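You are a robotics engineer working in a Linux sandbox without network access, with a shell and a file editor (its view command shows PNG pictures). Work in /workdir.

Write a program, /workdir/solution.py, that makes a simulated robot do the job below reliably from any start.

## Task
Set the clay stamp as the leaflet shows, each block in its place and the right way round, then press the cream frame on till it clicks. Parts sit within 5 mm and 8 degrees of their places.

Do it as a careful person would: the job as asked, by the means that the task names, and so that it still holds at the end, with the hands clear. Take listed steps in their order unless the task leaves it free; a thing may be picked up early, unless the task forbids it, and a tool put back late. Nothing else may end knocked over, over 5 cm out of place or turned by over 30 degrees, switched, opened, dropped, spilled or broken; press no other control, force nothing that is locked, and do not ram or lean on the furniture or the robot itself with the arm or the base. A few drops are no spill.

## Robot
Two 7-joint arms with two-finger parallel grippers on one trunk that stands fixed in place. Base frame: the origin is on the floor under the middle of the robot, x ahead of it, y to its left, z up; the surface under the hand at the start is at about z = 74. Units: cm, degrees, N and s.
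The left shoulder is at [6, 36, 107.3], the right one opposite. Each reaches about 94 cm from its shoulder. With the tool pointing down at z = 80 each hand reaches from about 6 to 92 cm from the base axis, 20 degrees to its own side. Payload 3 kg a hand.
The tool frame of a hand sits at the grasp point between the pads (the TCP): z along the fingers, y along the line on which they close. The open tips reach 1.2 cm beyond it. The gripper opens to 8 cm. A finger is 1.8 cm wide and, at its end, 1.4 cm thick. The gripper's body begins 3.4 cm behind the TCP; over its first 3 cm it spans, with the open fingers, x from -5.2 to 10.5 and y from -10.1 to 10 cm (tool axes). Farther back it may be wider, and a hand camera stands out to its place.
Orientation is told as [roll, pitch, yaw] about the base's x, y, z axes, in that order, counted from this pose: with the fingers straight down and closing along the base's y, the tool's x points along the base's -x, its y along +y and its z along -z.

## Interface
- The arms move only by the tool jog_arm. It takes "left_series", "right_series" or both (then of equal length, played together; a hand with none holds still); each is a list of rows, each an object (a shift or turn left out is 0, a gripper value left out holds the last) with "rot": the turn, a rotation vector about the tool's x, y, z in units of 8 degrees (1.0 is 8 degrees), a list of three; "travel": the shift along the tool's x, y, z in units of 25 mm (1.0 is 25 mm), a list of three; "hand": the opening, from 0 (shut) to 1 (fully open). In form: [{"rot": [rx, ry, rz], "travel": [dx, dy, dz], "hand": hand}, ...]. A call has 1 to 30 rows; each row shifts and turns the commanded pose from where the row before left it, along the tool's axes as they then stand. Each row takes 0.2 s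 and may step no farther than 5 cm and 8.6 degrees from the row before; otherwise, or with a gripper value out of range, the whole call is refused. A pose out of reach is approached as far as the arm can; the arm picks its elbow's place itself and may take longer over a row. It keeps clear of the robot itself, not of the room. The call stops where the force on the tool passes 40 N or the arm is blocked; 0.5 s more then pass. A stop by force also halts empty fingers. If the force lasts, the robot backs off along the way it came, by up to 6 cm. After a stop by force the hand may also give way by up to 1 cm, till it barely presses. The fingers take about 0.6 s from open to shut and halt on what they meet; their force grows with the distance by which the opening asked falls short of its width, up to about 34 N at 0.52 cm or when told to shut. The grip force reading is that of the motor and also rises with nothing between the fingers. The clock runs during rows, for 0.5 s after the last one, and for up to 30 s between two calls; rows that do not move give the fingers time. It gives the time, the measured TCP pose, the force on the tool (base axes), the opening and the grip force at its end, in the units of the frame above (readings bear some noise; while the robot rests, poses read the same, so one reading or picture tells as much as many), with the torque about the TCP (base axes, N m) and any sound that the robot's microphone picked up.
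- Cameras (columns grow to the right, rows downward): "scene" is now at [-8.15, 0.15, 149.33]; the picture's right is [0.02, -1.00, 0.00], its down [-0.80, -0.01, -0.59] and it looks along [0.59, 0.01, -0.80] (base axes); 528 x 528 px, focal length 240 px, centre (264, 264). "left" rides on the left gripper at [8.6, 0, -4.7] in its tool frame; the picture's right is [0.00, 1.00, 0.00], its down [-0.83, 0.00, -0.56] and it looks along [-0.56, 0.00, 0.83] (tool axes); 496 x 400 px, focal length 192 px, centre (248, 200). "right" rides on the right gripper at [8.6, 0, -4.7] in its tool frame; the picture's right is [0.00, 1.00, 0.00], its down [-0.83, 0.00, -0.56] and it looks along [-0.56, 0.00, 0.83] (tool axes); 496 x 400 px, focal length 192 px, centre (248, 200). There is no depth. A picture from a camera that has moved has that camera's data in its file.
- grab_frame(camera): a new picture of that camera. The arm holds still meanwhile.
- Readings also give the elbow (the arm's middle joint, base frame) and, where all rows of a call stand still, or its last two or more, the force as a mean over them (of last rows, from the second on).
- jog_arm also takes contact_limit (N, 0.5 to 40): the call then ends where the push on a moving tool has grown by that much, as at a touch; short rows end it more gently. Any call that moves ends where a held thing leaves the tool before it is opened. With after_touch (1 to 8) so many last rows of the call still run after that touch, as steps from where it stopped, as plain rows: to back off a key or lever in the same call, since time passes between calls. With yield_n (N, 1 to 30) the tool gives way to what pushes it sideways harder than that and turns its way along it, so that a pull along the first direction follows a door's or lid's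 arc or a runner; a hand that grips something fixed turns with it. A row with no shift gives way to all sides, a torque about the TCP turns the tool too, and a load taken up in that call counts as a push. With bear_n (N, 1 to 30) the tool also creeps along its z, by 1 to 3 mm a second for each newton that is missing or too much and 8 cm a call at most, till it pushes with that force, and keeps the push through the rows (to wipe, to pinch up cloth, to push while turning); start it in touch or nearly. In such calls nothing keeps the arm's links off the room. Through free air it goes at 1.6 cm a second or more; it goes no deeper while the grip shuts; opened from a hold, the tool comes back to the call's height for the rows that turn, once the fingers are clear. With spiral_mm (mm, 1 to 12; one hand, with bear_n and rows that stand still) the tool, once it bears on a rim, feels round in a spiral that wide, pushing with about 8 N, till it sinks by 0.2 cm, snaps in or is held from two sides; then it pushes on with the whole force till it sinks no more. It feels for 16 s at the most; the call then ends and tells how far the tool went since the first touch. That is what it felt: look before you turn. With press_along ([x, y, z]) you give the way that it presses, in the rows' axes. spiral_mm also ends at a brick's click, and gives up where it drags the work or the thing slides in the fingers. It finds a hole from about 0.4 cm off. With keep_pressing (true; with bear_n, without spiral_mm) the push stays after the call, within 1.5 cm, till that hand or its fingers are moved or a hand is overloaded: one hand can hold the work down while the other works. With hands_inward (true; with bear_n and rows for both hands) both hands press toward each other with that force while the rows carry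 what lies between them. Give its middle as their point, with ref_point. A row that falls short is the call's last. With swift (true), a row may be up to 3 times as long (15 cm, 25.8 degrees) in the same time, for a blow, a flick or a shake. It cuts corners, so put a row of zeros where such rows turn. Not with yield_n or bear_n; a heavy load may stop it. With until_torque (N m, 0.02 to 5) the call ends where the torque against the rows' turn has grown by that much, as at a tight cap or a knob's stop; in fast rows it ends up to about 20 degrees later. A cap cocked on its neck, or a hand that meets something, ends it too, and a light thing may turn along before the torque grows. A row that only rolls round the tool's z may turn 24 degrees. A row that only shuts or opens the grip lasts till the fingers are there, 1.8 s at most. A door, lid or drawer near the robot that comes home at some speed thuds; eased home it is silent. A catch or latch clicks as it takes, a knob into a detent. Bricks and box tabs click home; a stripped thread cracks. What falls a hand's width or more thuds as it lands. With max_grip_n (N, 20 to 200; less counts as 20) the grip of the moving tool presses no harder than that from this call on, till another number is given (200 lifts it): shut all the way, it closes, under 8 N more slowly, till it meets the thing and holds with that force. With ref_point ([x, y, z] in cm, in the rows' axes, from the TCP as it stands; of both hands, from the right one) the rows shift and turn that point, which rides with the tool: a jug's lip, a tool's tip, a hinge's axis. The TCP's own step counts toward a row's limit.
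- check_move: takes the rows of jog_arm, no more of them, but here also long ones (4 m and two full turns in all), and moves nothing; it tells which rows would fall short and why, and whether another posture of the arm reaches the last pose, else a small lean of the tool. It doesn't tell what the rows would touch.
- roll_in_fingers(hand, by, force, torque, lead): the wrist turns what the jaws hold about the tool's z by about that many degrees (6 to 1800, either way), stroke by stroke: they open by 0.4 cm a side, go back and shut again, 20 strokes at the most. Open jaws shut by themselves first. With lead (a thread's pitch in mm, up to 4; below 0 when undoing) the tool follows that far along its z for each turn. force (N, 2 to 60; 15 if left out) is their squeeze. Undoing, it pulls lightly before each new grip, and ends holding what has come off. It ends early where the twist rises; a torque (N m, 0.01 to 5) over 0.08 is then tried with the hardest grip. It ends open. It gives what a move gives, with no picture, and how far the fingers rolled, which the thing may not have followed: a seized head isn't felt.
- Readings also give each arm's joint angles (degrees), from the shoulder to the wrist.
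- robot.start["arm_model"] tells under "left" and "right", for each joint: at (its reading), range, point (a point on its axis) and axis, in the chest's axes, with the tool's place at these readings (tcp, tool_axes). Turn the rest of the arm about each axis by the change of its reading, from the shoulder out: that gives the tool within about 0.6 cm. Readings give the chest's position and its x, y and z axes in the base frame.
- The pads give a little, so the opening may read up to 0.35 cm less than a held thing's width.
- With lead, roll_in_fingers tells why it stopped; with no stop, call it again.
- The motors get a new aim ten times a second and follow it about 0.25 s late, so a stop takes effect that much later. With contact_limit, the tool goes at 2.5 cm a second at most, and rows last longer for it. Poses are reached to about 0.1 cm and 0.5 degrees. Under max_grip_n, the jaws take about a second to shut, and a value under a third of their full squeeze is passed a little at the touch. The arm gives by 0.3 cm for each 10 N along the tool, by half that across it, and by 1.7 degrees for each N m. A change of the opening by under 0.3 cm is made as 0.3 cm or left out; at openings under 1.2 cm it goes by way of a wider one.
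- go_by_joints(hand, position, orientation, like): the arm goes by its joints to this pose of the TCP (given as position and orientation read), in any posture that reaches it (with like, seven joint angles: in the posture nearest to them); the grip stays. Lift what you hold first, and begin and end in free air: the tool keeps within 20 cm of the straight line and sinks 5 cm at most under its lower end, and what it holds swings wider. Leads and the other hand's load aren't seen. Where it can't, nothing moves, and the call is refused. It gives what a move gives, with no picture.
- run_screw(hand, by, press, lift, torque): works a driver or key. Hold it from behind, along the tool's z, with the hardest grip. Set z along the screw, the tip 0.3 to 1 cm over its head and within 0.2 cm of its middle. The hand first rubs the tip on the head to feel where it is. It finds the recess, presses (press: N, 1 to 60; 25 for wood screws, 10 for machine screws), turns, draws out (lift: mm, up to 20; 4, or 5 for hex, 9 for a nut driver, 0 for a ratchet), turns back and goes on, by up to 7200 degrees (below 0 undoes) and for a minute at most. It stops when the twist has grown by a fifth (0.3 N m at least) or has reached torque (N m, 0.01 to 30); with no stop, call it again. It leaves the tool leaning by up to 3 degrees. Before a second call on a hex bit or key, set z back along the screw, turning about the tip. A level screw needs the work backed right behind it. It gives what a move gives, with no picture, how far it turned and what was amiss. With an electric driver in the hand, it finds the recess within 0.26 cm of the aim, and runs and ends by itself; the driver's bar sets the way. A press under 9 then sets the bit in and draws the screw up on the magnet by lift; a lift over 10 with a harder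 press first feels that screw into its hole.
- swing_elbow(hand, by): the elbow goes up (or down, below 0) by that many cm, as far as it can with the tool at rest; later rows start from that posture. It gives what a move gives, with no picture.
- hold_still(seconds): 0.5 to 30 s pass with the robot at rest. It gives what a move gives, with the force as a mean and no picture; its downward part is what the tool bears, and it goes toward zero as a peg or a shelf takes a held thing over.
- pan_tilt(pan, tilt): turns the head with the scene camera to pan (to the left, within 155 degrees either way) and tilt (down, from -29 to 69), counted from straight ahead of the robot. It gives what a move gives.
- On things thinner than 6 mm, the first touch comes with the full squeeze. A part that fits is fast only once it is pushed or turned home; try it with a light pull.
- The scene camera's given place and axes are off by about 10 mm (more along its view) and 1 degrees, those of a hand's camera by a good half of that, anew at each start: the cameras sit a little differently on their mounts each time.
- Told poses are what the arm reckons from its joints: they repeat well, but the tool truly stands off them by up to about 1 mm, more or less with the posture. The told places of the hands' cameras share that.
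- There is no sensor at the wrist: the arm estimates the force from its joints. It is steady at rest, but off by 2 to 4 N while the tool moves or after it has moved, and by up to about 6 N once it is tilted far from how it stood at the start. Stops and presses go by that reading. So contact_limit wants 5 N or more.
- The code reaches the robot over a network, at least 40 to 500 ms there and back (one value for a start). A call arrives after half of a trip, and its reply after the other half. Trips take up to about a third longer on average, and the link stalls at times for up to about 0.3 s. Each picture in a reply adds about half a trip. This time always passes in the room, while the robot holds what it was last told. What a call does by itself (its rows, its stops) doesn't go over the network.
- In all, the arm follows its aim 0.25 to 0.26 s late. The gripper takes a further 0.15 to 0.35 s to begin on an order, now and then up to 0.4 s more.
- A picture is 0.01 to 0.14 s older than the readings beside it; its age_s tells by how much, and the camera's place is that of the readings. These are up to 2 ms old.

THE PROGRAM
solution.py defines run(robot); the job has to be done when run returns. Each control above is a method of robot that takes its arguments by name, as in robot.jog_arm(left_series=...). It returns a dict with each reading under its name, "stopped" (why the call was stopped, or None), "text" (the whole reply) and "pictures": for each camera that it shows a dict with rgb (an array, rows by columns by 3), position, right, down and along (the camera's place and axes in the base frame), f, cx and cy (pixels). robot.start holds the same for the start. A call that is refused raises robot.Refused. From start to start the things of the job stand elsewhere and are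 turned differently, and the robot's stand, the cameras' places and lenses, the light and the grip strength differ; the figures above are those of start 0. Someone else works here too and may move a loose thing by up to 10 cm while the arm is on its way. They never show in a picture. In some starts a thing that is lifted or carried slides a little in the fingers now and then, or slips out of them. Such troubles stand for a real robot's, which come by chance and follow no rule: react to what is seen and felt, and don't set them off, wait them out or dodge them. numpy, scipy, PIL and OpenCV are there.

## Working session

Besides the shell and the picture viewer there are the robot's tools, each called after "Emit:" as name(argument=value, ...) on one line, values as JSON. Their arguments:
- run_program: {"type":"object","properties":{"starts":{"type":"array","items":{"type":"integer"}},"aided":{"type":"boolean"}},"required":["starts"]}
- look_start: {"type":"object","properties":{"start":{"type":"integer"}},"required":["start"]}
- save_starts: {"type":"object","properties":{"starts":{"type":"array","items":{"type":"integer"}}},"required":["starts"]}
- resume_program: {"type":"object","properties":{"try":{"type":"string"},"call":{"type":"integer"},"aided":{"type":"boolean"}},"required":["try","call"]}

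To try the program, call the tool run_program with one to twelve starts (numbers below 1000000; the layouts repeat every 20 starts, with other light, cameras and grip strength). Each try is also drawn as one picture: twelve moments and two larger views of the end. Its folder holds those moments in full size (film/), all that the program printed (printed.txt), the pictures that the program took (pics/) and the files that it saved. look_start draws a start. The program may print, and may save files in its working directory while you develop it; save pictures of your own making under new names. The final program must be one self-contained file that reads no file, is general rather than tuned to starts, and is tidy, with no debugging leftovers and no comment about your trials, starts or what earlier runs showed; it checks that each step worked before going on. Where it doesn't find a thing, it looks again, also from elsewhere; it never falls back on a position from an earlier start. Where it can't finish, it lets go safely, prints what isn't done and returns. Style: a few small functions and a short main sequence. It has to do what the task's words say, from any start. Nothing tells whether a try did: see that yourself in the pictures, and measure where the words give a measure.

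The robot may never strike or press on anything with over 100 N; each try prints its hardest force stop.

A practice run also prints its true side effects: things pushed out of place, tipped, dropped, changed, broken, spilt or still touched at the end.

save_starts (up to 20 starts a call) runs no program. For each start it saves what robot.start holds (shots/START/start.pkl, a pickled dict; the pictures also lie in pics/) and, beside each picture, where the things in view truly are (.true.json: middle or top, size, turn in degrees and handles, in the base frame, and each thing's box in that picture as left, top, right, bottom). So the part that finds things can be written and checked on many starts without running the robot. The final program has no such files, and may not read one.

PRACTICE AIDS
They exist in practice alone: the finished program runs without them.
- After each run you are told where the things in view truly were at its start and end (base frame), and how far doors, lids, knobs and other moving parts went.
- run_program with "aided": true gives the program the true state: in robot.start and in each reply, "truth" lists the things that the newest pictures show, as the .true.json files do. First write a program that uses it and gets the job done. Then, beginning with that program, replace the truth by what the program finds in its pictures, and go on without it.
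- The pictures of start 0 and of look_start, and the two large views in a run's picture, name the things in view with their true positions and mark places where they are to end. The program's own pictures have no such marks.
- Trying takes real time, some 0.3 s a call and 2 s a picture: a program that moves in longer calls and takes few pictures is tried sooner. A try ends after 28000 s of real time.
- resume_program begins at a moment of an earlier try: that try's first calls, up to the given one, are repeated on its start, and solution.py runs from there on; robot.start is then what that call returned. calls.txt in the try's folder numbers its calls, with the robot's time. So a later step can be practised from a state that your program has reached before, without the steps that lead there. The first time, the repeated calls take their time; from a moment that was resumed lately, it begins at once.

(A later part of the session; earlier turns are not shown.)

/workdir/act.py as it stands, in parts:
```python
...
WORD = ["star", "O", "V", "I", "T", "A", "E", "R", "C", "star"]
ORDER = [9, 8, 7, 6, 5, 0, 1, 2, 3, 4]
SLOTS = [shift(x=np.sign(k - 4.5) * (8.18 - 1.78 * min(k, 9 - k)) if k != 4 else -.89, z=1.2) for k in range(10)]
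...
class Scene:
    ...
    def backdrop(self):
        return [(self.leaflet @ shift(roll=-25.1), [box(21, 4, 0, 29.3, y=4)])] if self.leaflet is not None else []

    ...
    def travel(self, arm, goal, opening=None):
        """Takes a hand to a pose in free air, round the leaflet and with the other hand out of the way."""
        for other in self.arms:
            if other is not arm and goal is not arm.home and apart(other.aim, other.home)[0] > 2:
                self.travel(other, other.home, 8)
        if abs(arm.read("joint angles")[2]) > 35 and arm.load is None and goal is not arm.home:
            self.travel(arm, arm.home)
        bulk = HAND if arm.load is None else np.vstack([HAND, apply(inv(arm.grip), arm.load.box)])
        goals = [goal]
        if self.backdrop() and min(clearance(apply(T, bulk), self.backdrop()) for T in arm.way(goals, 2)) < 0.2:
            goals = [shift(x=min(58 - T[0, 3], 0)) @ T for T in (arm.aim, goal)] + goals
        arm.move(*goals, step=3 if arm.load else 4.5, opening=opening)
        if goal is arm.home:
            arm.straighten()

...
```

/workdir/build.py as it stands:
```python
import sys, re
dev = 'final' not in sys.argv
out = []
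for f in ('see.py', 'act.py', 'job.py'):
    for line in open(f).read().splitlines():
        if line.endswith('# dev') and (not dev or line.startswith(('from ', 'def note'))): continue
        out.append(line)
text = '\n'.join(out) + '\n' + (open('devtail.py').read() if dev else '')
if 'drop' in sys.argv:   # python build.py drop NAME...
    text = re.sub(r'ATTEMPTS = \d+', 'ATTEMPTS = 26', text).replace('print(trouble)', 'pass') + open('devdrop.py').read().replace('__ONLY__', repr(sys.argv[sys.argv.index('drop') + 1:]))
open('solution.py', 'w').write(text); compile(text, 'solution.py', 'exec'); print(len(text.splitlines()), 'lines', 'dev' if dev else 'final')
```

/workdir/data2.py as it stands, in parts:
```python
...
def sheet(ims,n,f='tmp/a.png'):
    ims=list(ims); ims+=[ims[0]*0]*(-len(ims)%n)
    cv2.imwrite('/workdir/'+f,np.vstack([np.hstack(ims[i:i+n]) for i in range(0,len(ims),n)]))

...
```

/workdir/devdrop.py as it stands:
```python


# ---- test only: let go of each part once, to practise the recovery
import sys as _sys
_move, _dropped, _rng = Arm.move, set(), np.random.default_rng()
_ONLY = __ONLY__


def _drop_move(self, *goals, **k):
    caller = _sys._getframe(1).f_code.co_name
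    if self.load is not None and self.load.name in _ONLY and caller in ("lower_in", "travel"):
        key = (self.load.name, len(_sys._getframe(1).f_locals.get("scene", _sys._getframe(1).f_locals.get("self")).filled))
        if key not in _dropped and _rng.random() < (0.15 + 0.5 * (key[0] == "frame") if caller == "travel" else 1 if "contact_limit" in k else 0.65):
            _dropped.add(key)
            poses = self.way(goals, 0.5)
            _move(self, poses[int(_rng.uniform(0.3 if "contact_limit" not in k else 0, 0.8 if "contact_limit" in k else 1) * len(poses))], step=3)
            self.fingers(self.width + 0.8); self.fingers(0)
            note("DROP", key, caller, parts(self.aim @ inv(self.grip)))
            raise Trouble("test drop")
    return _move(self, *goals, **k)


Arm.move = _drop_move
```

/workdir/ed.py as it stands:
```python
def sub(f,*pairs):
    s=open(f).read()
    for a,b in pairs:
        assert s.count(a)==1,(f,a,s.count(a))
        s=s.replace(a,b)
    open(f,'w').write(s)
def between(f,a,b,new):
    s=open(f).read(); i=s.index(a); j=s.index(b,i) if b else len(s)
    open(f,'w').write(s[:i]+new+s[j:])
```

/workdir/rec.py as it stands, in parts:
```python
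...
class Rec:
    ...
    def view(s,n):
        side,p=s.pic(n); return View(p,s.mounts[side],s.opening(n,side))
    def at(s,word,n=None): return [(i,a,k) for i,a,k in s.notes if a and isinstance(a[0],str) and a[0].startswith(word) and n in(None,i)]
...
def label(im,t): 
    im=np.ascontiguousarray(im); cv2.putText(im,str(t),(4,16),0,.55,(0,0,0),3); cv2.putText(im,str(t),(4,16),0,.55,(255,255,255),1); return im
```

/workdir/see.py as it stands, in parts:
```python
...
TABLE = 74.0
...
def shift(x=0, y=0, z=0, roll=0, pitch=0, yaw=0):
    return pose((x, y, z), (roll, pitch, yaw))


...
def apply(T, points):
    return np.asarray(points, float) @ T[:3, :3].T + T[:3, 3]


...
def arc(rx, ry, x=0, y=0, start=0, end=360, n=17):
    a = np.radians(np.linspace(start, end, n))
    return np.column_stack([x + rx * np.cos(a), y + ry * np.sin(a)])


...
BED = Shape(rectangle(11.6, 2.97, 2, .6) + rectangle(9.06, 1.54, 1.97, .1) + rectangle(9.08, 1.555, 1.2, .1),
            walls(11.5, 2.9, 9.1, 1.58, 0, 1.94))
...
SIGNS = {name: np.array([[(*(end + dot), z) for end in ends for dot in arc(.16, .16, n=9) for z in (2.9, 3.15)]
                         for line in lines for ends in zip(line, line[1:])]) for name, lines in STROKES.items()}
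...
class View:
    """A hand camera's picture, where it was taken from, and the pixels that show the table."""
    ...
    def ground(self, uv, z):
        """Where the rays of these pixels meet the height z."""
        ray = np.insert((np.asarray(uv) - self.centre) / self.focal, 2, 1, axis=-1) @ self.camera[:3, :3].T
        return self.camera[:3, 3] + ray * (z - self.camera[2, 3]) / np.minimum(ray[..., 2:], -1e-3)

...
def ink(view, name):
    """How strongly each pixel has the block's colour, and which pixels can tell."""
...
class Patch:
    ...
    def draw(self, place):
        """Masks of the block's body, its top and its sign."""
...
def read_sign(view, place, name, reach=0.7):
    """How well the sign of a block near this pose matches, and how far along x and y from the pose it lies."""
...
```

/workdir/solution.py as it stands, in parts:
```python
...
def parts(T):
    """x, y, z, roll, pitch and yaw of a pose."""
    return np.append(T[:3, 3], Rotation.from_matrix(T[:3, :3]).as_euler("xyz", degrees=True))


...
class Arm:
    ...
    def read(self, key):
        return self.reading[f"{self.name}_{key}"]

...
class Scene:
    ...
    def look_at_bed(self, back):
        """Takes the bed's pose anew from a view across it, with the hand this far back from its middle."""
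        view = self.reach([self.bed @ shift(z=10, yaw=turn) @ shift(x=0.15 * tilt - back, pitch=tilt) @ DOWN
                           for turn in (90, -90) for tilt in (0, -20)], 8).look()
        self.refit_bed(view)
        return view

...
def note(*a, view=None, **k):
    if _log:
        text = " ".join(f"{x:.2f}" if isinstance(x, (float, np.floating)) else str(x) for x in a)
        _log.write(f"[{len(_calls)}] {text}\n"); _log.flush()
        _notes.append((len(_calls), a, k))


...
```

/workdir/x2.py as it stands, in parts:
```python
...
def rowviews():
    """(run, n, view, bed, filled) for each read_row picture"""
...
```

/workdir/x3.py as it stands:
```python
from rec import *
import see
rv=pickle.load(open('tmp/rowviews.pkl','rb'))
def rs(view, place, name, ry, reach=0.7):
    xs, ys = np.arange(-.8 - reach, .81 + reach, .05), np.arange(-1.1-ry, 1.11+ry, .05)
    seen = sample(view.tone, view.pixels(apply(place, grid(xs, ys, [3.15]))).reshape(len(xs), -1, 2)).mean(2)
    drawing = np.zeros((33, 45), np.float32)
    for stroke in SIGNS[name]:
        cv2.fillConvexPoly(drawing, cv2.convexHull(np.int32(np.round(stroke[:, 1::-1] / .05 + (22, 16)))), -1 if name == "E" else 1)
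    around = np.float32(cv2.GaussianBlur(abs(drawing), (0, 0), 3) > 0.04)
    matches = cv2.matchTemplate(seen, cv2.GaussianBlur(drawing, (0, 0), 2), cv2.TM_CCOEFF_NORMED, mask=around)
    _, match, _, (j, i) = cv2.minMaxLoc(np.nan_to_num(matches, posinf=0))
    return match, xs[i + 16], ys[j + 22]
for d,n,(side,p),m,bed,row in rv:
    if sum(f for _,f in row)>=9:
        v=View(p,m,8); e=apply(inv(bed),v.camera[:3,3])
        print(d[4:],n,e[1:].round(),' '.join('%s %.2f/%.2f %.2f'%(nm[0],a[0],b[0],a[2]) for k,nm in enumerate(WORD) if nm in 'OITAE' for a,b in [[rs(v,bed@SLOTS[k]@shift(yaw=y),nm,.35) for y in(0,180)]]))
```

```bash
cd /workdir; python build.py; cat > devviews.py <<'E'


def _run(robot):
    scene = Scene(robot)
    mounts, bed = __DATA__
    for arm in scene.arms:
        arm.mounts = tuple(np.array(m) for m in mounts[arm.name])
    scene.bed = np.array(bed)
    note("mount", left_mount=scene.arms[0].mounts, right_mount=scene.arms[1].mounts)
    scene.filled = set(range(10))
    for back in (-5, -7, -8.5):
        scene.look_at_bed(back)
        note("bed", parts(scene.bed))
E
cat > mkviews.py <<'E'
import sys,pickle
from rec import *
d,n=sys.argv[1],int(sys.argv[2]); r=Rec(d)
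bed=[b for dd,nn,_,_,b,_ in pickle.load(open('tmp/rowviews.pkl','rb')) if dd==d and nn==n][0]
open('solution.py','a').write(open('devviews.py').read().replace('__DATA__',repr(({k:[m.tolist() for m in v] for k,v in r.mounts.items()},bed.tolist()))))
E
python mkviews.py 015_start92 221; sed -n 219,223p runs/015_start92/calls.txt | cut -c1-150
```

```text
1060 lines dev
219 445.7 s grab_frame
220 447.1 s jog_arm
221 447.5 s grab_frame
222 451.5 s jog_arm
223 455.0 s jog_arm
```

Emit:
resume_program(try="015_start92", call=220)

```text
start 92: the program ran to its end; ended at 447 s after 0 calls; force stops 0; side effects: none; picture: runs/016_start92/film.png
truly, at the start (base frame, cm): steel stamp bed middle [61.4, -10.2, 75.6], turned 12.0 degrees; star block middle [81.4, 12.8, 75.6], turned -80.0 degrees; letter block middle [58.3, -37.2, 75.6], turned -127.0 degrees; letter block middle [55.3, 9.5, 75.6], turned 49.0 degrees; letter block middle [71.8, -25.1, 75.6], turned 63.0 degrees; letter block middle [74.8, 11.9, 75.6], turned -65.0 degrees; letter block middle [65.8, -20.2, 75.6], turned -76.0 degrees; letter block middle [69.1, 3.7, 75.6], turned -21.0 degrees; letter block middle [72.8, -30.9, 75.6], turned -44.0 degrees; letter block middle [66.9, 18.8, 75.6], turned -41.0 degrees; star block middle [64.3, -35.8, 75.6], turned -140.0 degrees; keeper frame middle [82.6, -6.7, 75.8], turned -91.0 degrees
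truly, at the end (base frame, cm): steel stamp bed middle [61.4, -10.2, 75.6], turned 12.0 degrees; star block middle [69.4, -8.5, 76.8], turned 12.0 degrees; letter block middle [67.7, -8.9, 76.8], turned 12.0 degrees; letter block middle [66.0, -9.2, 76.8], turned 12.0 degrees; letter block middle [64.3, -9.6, 76.8], turned 12.0 degrees; letter block middle [62.5, -10.0, 76.8], turned 12.0 degrees; letter block middle [60.5, -10.4, 76.8], turned 12.0 degrees; letter block middle [58.6, -10.8, 76.8], turned 12.0 degrees; letter block middle [56.9, -11.1, 76.8], turned 12.0 degrees; letter block middle [55.2, -11.5, 76.8], turned 12.0 degrees; star block middle [53.5, -11.9, 76.8], turned -168.0 degrees; keeper frame middle [70.2, 12.0, 74.6], turned -92.0 degrees; frame rest middle [82.6, -6.7, 74.6], turned -91.0 degrees; stamp leaflet middle [101.0, -18.1, 87.3], turned -98.0 degrees
HAND), self.backdrop()) > 0.5),
                                           ~~~~~~~~~^^^^^^^^^^^^^^^^^^^^^^^^^^^^^^^^^
  File "solution.py", line 466, in clearance
    return min(np.maximum(corners.min(0) - local, local - corners.max(0)).max(1).min()
               for place, boxes in solids for local in [apply(inv(place), points)] for corners in boxes)
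ValueError: min() iterable argument is empty
```

```bash
cd /workdir; python - <<'E'
from ed import *
sub('act.py',('''    return min(np.maximum(corners.min(0) - local, local - corners.max(0)).max(1).min()
               for place, boxes in solids for local in [apply(inv(place), points)] for corners in boxes)''',
'''    return min((np.maximum(corners.min(0) - local, local - corners.max(0)).max(1).min()
                for place, boxes in solids for local in [apply(inv(place), points)] for corners in boxes), default=np.inf)'''),
('if self.backdrop() and min(clearance','if min(clearance'))
E
python build.py; python mkviews.py 015_start92 221
```

```text
1060 lines dev
```

Emit:
resume_program(try="015_start92", call=220)

```text
start 92: the program ran to its end; ended at 452 s after 6 calls; force stops 0; side effects: none; picture: runs/017_start92/film.png
truly, at the start (base frame, cm): steel stamp bed middle [61.4, -10.2, 75.6], turned 12.0 degrees; star block middle [81.4, 12.8, 75.6], turned -80.0 degrees; letter block middle [58.3, -37.2, 75.6], turned -127.0 degrees; letter block middle [55.3, 9.5, 75.6], turned 49.0 degrees; letter block middle [71.8, -25.1, 75.6], turned 63.0 degrees; letter block middle [74.8, 11.9, 75.6], turned -65.0 degrees; letter block middle [65.8, -20.2, 75.6], turned -76.0 degrees; letter block middle [69.1, 3.7, 75.6], turned -21.0 degrees; letter block middle [72.8, -30.9, 75.6], turned -44.0 degrees; letter block middle [66.9, 18.8, 75.6], turned -41.0 degrees; star block middle [64.3, -35.8, 75.6], turned -140.0 degrees; keeper frame middle [82.6, -6.7, 75.8], turned -91.0 degrees
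truly, at the end (base frame, cm): steel stamp bed middle [61.4, -10.2, 75.6], turned 12.0 degrees; star block middle [69.4, -8.5, 76.8], turned 12.0 degrees; letter block middle [67.7, -8.9, 76.8], turned 12.0 degrees; letter block middle [66.0, -9.2, 76.8], turned 12.0 degrees; letter block middle [64.3, -9.6, 76.8], turned 12.0 degrees; letter block middle [62.5, -10.0, 76.8], turned 12.0 degrees; letter block middle [60.5, -10.4, 76.8], turned 12.0 degrees; letter block middle [58.6, -10.8, 76.8], turned 12.0 degrees; letter block middle [56.9, -11.1, 76.8], turned 12.0 degrees; letter block middle [55.2, -11.5, 76.8], turned 12.0 degrees; star block middle [53.5, -11.9, 76.8], turned -168.0 degrees; keeper frame middle [70.2, 12.0, 74.6], turned -92.0 degrees; frame rest middle [82.6, -6.7, 74.6], turned -91.0 degrees; stamp leaflet middle [101.0, -18.1, 87.3], turned -98.0 degrees
```

```bash
cd /workdir; python build.py; python mkviews.py 015_start99 199
```

```text
1060 lines dev
```

Emit:
resume_program(try="015_start99", call=198)

```text
start 99: the program ran to its end; ended at 400 s after 6 calls; force stops 0; side effects: none; picture: runs/018_start99/film.png
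truly, at the start (base frame, cm): steel stamp bed middle [43.5, -5.0, 75.6], turned -175.0 degrees; star block middle [74.6, 12.9, 75.6], turned -86.0 degrees; letter block middle [55.9, -38.8, 75.6], turned -122.0 degrees; letter block middle [55.8, 18.5, 75.6], turned 115.0 degrees; letter block middle [61.2, -29.3, 75.6], turned -79.0 degrees; letter block middle [67.9, 26.6, 75.6], turned 88.0 degrees; letter block middle [50.8, -15.3, 75.6], turned -77.0 degrees; letter block middle [59.9, 4.2, 75.6], turned -74.0 degrees; letter block middle [67.6, -34.3, 75.6], turned 168.0 degrees; letter block middle [46.5, 11.6, 75.6], turned -157.0 degrees; star block middle [60.7, -19.7, 75.6], turned -114.0 degrees; keeper frame middle [70.2, -6.0, 75.8], turned 82.0 degrees; frame rest middle [68.0, -6.0, 74.6], turned -90.0 degrees; stamp leaflet middle [90.4, -6.4, 87.3], turned -91.0 degrees
truly, at the end (base frame, cm): steel stamp bed middle [43.5, -5.0, 75.6], turned -175.0 degrees; star block middle [51.7, -4.4, 76.8], turned -175.0 degrees; letter block middle [37.2, -5.5, 76.8], turned -175.0 degrees; letter block middle [38.9, -5.4, 76.8], turned -175.0 degrees; letter block middle [40.7, -5.2, 76.8], turned -175.0 degrees; letter block middle [42.4, -5.1, 76.8], turned -175.0 degrees; letter block middle [44.6, -4.9, 76.8], turned -176.0 degrees; letter block middle [46.3, -4.8, 76.8], turned 4.0 degrees; letter block middle [48.1, -4.6, 76.8], turned -176.0 degrees; letter block middle [49.9, -4.5, 76.8], turned -175.0 degrees; star block middle [35.4, -5.6, 76.8], turned -175.0 degrees; keeper frame middle [70.2, -6.0, 75.8], turned 82.0 degrees; frame rest middle [68.0, -6.0, 74.6], turned -90.0 degrees; small clay petal middle [62.8, 62.8, 77.5], turned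 -90.0 degrees; clay candle seat middle [69.7, 60.2, 76.1], turned -90.0 degrees; small clay petal middle [70.8, 66.9, 77.5], turned -90.0 degrees
```

```bash
cd /workdir; python build.py; ls runs | tail -3; cat > x4.py <<'E'
from rec import *
exec(open('x3.py').read().split('for d,n,')[0].split("'rb'))")[1])
ims=[]
for d in ('017_start92','018_start99'):
    r=Rec(d)
    for (n,a,k),(_,f,_) in zip(r.at('bed'),r.at('refit bed')):
        v=r.view(n); bed=shift(*a[1]); e=apply(inv(bed),v.camera[:3,3])
        print(d[4:],n,e[1:].round(),'share %.2f'%f[2],f[1][[0,1,5]],' '.join('%s %.2f/%.2f %.2f %.2f|'%(nm[0],a[0],b[0],a[1],a[2]) for k,nm in enumerate(WORD) for a,b in [[rs(v,bed@SLOTS[k]@shift(yaw=y),nm,.35) for y in(0,180)]]))
        ims.append(label(draw(v,[(BED,bed)],k=1.5,crop=(apply(bed,(0,0,3)),(740,260))),n))
sheet(ims,2)
E
python x4.py
```

```text
1060 lines dev
016_start92
017_start92
018_start99
start92 2 [-3. 14.] share 0.69 [ 0.01 -0.03  0.56] s 0.85/0.85 -0.05 -0.10| O 0.71/0.70 -0.05 -0.05| V 0.83/0.37 -0.10 -0.10| I 0.88/0.88 -0.10 -0.10| T 0.82/0.57 -0.15 -0.05| A 0.87/0.35 0.00 -0.10| E 0.76/0.41 -0.10 -0.10| R 0.79/0.58 -0.05 0.00| C 0.88/0.59 -0.10 0.00| s 0.89/0.89 -0.10 -0.05|
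start92 4 [-1. 14.] share 0.74 [-0.05 -0.01 -0.05] s 0.85/0.85 0.05 -0.05| O 0.66/0.66 0.00 -0.05| V 0.87/0.42 0.00 -0.05| I 0.86/0.86 -0.05 -0.10| T 0.83/0.63 -0.10 -0.05| A 0.87/0.38 0.05 -0.05| E 0.75/0.44 -0.05 -0.10| R 0.82/0.55 -0.05 0.00| C 0.86/0.62 -0.10 0.00| s 0.87/0.88 -0.05 0.00|
start92 6 [ 0. 14.] share 0.59 [ 0.04 -0.03  0.28] s 0.86/0.85 0.00 0.00| O 0.66/0.66 -0.05 -0.05| V 0.81/0.44 -0.10 0.00| I 0.85/0.85 -0.10 0.00| T 0.84/0.57 -0.15 0.00| A 0.87/0.40 0.00 -0.05| E 0.75/0.46 -0.10 -0.05| R 0.80/0.56 -0.05 0.00| C 0.86/0.62 -0.10 0.00| s 0.87/0.87 -0.10 -0.05|
start99 2 [ 3. 15.] share 0.69 [ 0.05 -0.07 -0.01] s 0.90/0.90 -0.15 0.05| O 0.65/0.64 -0.10 0.00| V 0.89/0.45 -0.10 0.00| I 0.90/0.90 -0.10 0.05| T 0.92/0.53 -0.25 0.05| A 0.85/0.37 -0.05 0.05| E 0.73/0.36 -0.10 0.00| R 0.82/0.49 -0.05 0.05| C 0.86/0.59 -0.10 0.05| s 0.87/0.87 -0.10 0.00|
start99 4 [ 1. 15.] share 0.70 [-0.27  0.07 -0.04] s 0.88/0.88 0.10 0.00| O 0.63/0.63 0.10 0.00| V 0.87/0.44 0.15 -0.05| I 0.90/0.90 0.15 0.00| T 0.90/0.54 0.00 0.00| A 0.88/0.39 0.20 0.00| E 0.74/0.39 0.15 -0.05| R 0.83/0.55 0.20 0.00| C 0.84/0.57 0.20 0.00| s 0.85/0.85 0.20 -0.05|
start99 6 [-0. 15.] share 0.70 [0.02 0.   0.04] s 0.87/0.87 0.10 0.00| O 0.61/0.61 0.10 0.05| V 0.88/0.44 0.15 -0.05| I 0.89/0.89 0.15 0.00| T 0.89/0.52 0.00 0.05| A 0.85/0.39 0.25 0.00| E 0.73/0.27 0.15 -0.10| R 0.81/0.54 0.20 0.00| C 0.83/0.58 0.20 0.00| s 0.82/0.81 0.20 -0.05|
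```

View /workdir/tmp/a.png

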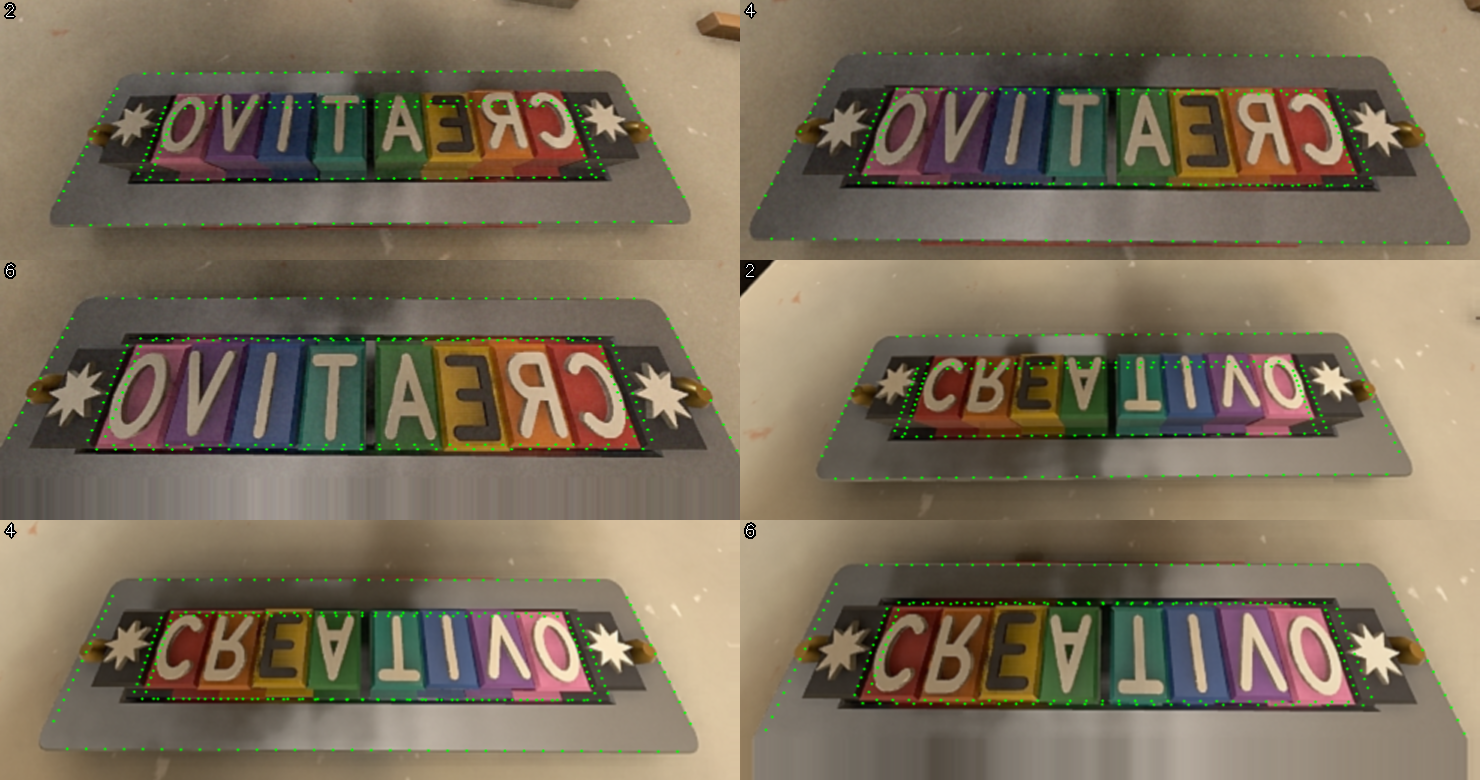

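```bash
cd /workdir; cat > x5.py <<'E'
from rec import *
import see
rv=pickle.load(open('tmp/rowviews.pkl','rb'))
seen=set(); V=[]
for d,n,(side,p),m,bed,row in rv:
    key=(d,sum(f for _,f in row)); c=sum(1 for k in seen if k[:2]==key)
    if c<(4 if d<'015' else 1): seen.add((*key,n)); V.append((d,n,View(p,m,8),bed,sum(f for _,f in row)))
for d in ('017_start92','018_start99'):
    r=Rec(d)
    for n,a,k in r.at('bed'): V.append((d,n,r.view(n),shift(*a[1]),10))
pickle.dump(V,open('tmp/V.pkl','wb'))
# O shape
for rx in (.5,.55,.6,.65):
  for ry in (.8,.85):
    SIGNS['O']=np.array([[(*(end + dot), z) for end in ends for dot in arc(.16, .16, n=9) for z in (2.9, 3.15)] for line in [arc(rx,ry)] for ends in zip(line, line[1:])])
    print(rx,ry,np.round([read_sign(v,bed@SLOTS[1],'O')[0] for d,n,v,bed,f in V if f==10],2))
E
python x5.py; cat > x6.py <<'E'
from rec import *
V=pickle.load(open('tmp/V.pkl','rb'))
def blobs(view,name,thick=.9):
    image, valid = ink(view, name)
    scale=view.focal / (view.camera[2, 3] - TABLE)
    if name == "star":
        width = 2 * round(2.5 * scale) + 1
        image = cv2.morphologyEx(image, cv2.MORPH_TOPHAT, np.ones((width, width))) - 0.2
    mask = cv2.morphologyEx((image > 0.45) * valid, cv2.MORPH_OPEN, np.ones((2, 2)))
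    k=cv2.getStructuringElement(cv2.MORPH_ELLIPSE,(2*round(thick*scale/2)+1,)*2)
    mask=cv2.morphologyEx(cv2.morphologyEx(mask, cv2.MORPH_CLOSE, k),cv2.MORPH_OPEN,k)
    _, _, stats, centres = cv2.connectedComponentsWithStats(mask)
    out=[]
    for area, spot in zip(stats[1:, 4], view.ground(centres[1:], TABLE + 2.5)):
        out.append((area * (apply(inv(view.camera), spot)[2] / view.focal) ** 2,spot))
    return out,mask
ims=[]
for d,n,v,bed,f in V:
    line=''
    for name in dict.fromkeys(WORD):
        bl,mask=blobs(v,name)
        for size,spot in bl:
            q=apply(inv(bed),spot)
            if abs(q[0])<14 and abs(q[1])<5.5 and size>.8:
                own=any(WORD[k]==name and abs(q[0]-SLOTS[k][0,3])<1.3 for k in ORDER[:f])
                if not own: line+=f' {name} {size:.1f}@{q[0]:.1f},{q[1]:.1f};'
        if name=='star' and (d<'015' and n>30 and n<150 or 'star' in line):
            w=View.__new__(View); w.__dict__.update(v.__dict__); w.rgb=v.rgb*(1,1,1)+mask[...,None]*(90,0,0)
            ims.append(label(draw(w,[],k=1,crop=(apply(bed,(0,0,3)),(400,170))),f'{d[-2:]} {n}'))
    print(d[4:],n,f,line)
sheet(ims[:24],4)
E
python x6.py
```

```text
0.5 0.8 [0.73 0.79 0.7  0.74 0.8  0.62 0.75 0.73 0.77 0.71 0.71 0.66 0.66 0.65 0.63 0.61]
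0.5 0.85 [0.73 0.8  0.71 0.78 0.81 0.65 0.77 0.75 0.8  0.74 0.74 0.69 0.68 0.66 0.65 0.63]
0.55 0.8 [0.69 0.77 0.65 0.71 0.77 0.58 0.72 0.7  0.76 0.68 0.68 0.62 0.62 0.62 0.59 0.57]
0.55 0.85 [0.68 0.76 0.65 0.73 0.77 0.6  0.72 0.72 0.77 0.69 0.7  0.64 0.63 0.63 0.6  0.58]
0.6 0.8 [0.58 0.65 0.52 0.58 0.65 0.45 0.6  0.59 0.66 0.56 0.56 0.5  0.49 0.52 0.48 0.46]
0.6 0.85 [0.56 0.63 0.51 0.59 0.63 0.46 0.59 0.59 0.65 0.56 0.56 0.5  0.49 0.51 0.46 0.46]
0.65 0.8 [0.44 0.5  0.37 0.41 0.48 0.31 0.45 0.44 0.52 0.41 0.41 0.35 0.34 0.38 0.33 0.32]
0.65 0.85 [0.39 0.46 0.34 0.39 0.44 0.31 0.41 0.41 0.5  0.39 0.39 0.34 0.32 0.35 0.31 0.3 ]
start63 18 0 
start63 50 0  star 9.2@7.8,0.0;
start63 98 0  star 9.0@7.9,0.1;
start63 147 0  star 9.1@7.8,0.1;
start65 18 0  star 12.5@0.9,-0.9; I 23.0@7.8,-0.3;
start65 44 0  V 6.7@-13.8,4.6;
start65 82 0  V 6.3@-13.8,4.5;
start65 142 1  star 8.4@0.9,-1.1; I 7.1@8.8,-1.9; I 7.0@5.3,1.2; C 8.4@2.1,0.6;
start65 162 1  V 6.2@-13.8,4.5; C 7.9@2.2,0.4;
start65 182 1  V 6.4@-13.8,4.5; C 7.8@2.2,0.4;
start65 202 1  V 6.2@-13.8,4.5; C 7.7@2.2,0.4;
start73 18 0 
start73 49 0  star 9.5@7.7,0.2;
start73 98 0  star 9.3@7.7,0.2;
start73 149 0  star 9.3@7.7,0.2;
start78 18 0 
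start78 44 0 
start78 73 0 
start78 119 1 
start78 140 1 
start78 163 1 
start78 184 1 
start81 35 0  I 8.2@-6.3,-5.0;
start81 205 10  star 2.5@-9.6,1.8;
start82 18 0 
start82 167 10 
start84 19 0 
start84 160 10  star 2.3@13.1,-3.4;
start87 18 0  star 2.4@-13.2,5.2;
start87 177 9  star 1.3@-2.7,2.2;
start87 191 10  star 1.8@-13.2,5.1;
start90 18 0  star 5.3@0.3,-0.5;
start90 168 10  star 35.8@-3.8,-4.7;
start92 18 0  star 1.7@1.0,-1.7; star 6.2@-8.1,-0.4;
start92 167 10  star 3.6@0.4,-2.3;
start92 198 9  star 3.3@1.3,-2.4; T 6.2@-1.2,-0.2;
start95 18 0 
start95 163 10 
start96 18 0 
start96 163 10 
start97 19 0  star 6.6@-1.6,-0.3;
start97 163 10 
start99 18 0 
start99 103 4 
start99 199 10 
start92 2 10  star 2.5@0.9,2.3;
start92 4 10  star 0.8@1.1,-0.2; star 3.1@0.0,2.3;
start92 6 10 
start99 2 10  star 2.8@-1.4,-2.5;
start99 4 10  star 13.2@3.5,-2.3;
start99 6 10 
```

View /workdir/tmp/a.png

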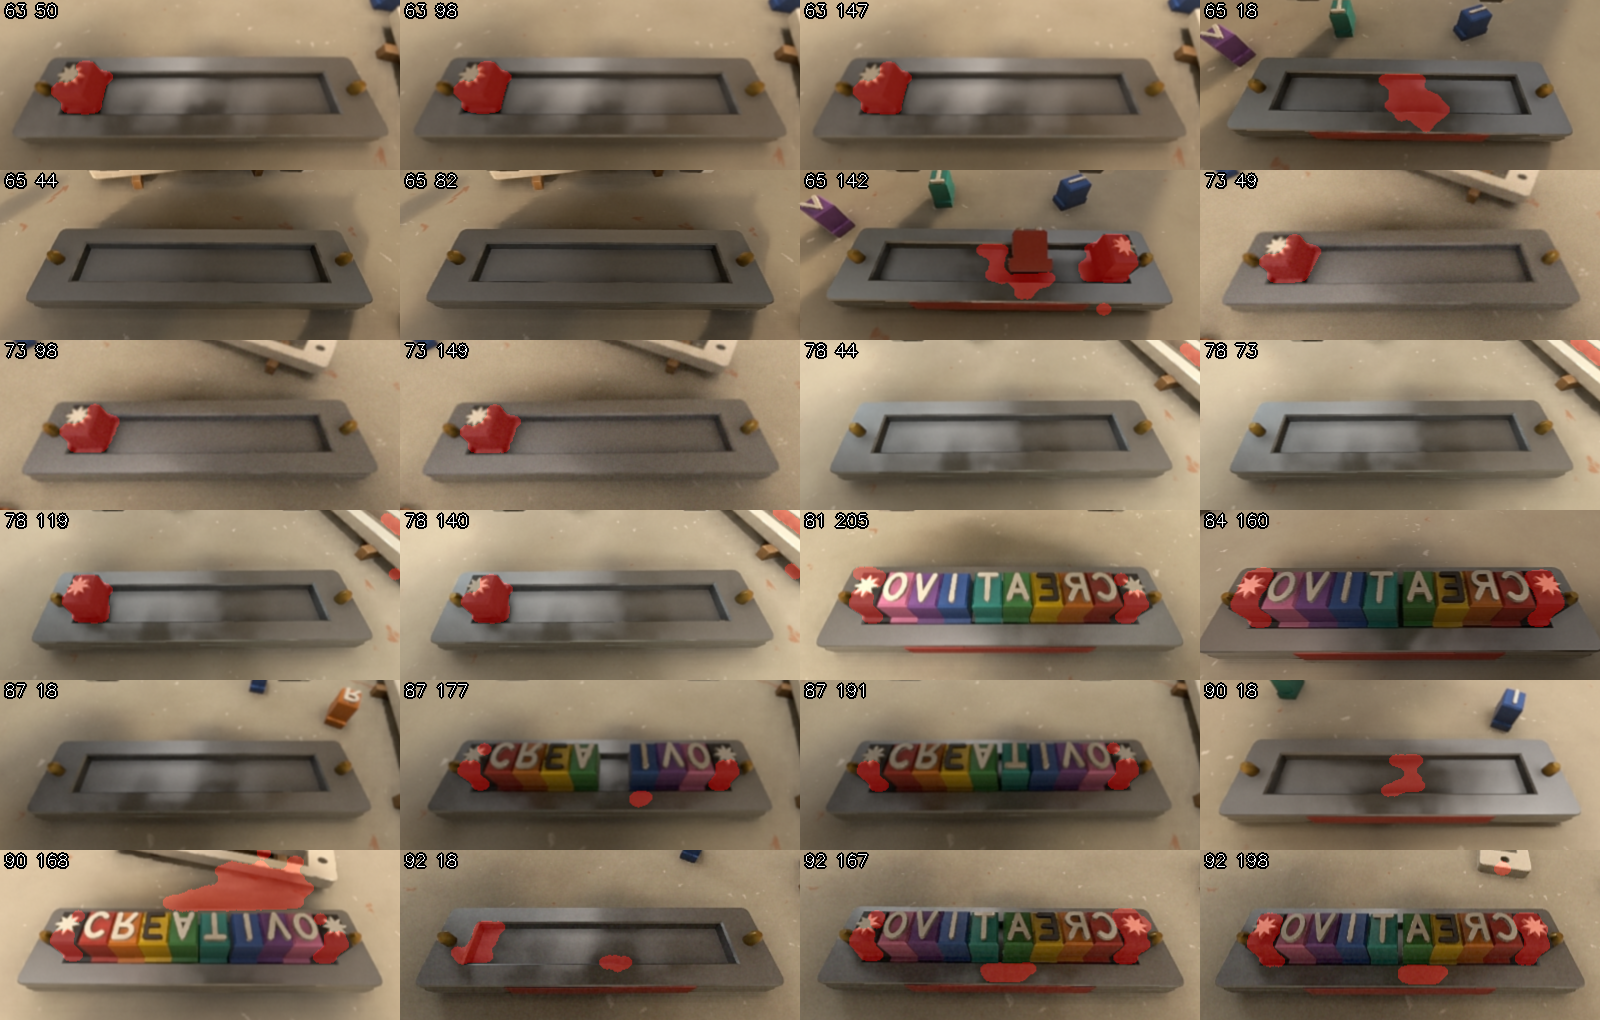

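```bash
cd /workdir; cat > x7.py <<'E'
from rec import *
V=pickle.load(open('tmp/V.pkl','rb'))
def blobs(view,name,thick=.9,th=.45):
    image, valid = ink(view, name); raw=image
    scale=view.focal / (view.camera[2, 3] - TABLE)
    if name == "star":
        width = 2 * round(2.5 * scale) + 1
        image = cv2.morphologyEx(image, cv2.MORPH_TOPHAT, np.ones((width, width))) - 0.2
    m0=mask = cv2.morphologyEx((image > th) * valid, cv2.MORPH_OPEN, np.ones((2, 2)))
    k=cv2.getStructuringElement(cv2.MORPH_ELLIPSE,(2*round(thick*scale/2)+1,)*2)
    mask=cv2.morphologyEx(cv2.morphologyEx(mask, cv2.MORPH_CLOSE, k),cv2.MORPH_OPEN,k)
    _, lab, stats, centres = cv2.connectedComponentsWithStats(mask)
    out=[]
    for i,(area, spot) in enumerate(zip(stats[1:, 4], view.ground(centres[1:], TABLE + 2.5))):
        s=(lab==i+1)&(m0>0)
        out.append((area * (apply(inv(view.camera), spot)[2] / view.focal) ** 2,spot,np.median(image[s]),np.median(raw[s])))
    return out,mask
T={};F={}
for d,n,v,bed,f in V:
    for name in dict.fromkeys(WORD):
        bl,mask=blobs(v,name)
        for size,spot,st,raw in bl:
            q=apply(inv(bed),spot)
            if abs(q[0])<13 and abs(q[1])<4.5 and 3<size<25:
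                own=any(WORD[k]==name and abs(q[0]-SLOTS[k][0,3])<1.5 for k in ORDER[:f]) or (d[-2:] in('63','73') and n>30) or (name=='C' and d[-2:]=='65') or name=='T'
                (T if own else F).setdefault(name,[]).append((round(size),round(float(st),2),round(float(raw),2)) if name=='star' else (round(size),round(float(st),2)))
for k in T: print(k,'TRUE',sorted(T[k],key=lambda t:t[1])[:12],len(T[k]),'\n   FALSE',F.get(k))
E
python x7.py
```

```text
star TRUE [(9, 0.76, 1.05), (3, 0.79, 1.62), (12, 0.81, 1.4), (12, 0.81, 1.36), (3, 0.81, 1.59), (6, 0.81, 1.26), (12, 0.83, 1.39), (3, 0.84, 1.0), (4, 0.84, 1.58), (6, 0.84, 1.52), (3, 0.85, 1.19), (3, 0.85, 1.13)] 48 
   FALSE [(13, 0.56, 1.05), (8, 0.6, 1.13), (5, 0.61, 1.19), (6, 0.72, 1.09), (4, 0.58, 1.35), (3, 0.56, 1.3), (7, 0.57, 0.84), (3, 0.56, 1.11), (13, 0.6, 1.17)]
C TRUE [(8, 0.8), (8, 0.8), (8, 0.8), (8, 0.8), (5, 0.8), (5, 0.8), (5, 0.8), (5, 0.8), (5, 0.8), (5, 0.8), (5, 0.8), (5, 0.8)] 23 
   FALSE None
O TRUE [(5, 0.74), (5, 0.76), (6, 0.79), (6, 0.8), (4, 0.8), (6, 0.8), (6, 0.8), (5, 0.8), (6, 0.8), (5, 0.8), (6, 0.8), (6, 0.8)] 18 
   FALSE None
V TRUE [(6, 0.8), (6, 0.8), (6, 0.8), (6, 0.8), (6, 0.8), (6, 0.8), (6, 0.8), (6, 0.8), (6, 0.8), (6, 0.8), (6, 0.8), (6, 0.8)] 17 
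   FALSE None
I TRUE [(7, 0.8), (7, 0.8), (7, 0.8), (7, 0.8), (7, 0.8), (7, 0.8), (7, 0.8), (7, 0.8), (7, 0.8), (7, 0.8), (8, 0.8), (6, 0.8)] 18 
   FALSE [(23, 0.46), (7, 0.46), (7, 0.46)]
T TRUE [(6, 0.8), (7, 0.8), (7, 0.8), (7, 0.8), (7, 0.8), (6, 0.8), (6, 0.8), (7, 0.8), (7, 0.8), (7, 0.8), (7, 0.8), (6, 0.8)] 17 
   FALSE None
A TRUE [(3, 0.8), (4, 0.8), (3, 0.8), (3, 0.8), (4, 0.8), (4, 0.8), (3, 0.8), (3, 0.8), (3, 0.8), (4, 0.8), (3, 0.8), (4, 0.8)] 12 
   FALSE None
E TRUE [(5, 0.61), (4, 0.62), (6, 0.67), (7, 0.71), (5, 0.72), (6, 0.75), (6, 0.75), (5, 0.76), (5, 0.77), (4, 0.78), (6, 0.78), (7, 0.8)] 19 
   FALSE None
R TRUE [(14, 0.67), (13, 0.68), (11, 0.71), (6, 0.79), (6, 0.8), (6, 0.8), (5, 0.8), (6, 0.8), (6, 0.8), (10, 0.8), (9, 0.8), (6, 0.8)] 19 
   FALSE None
```

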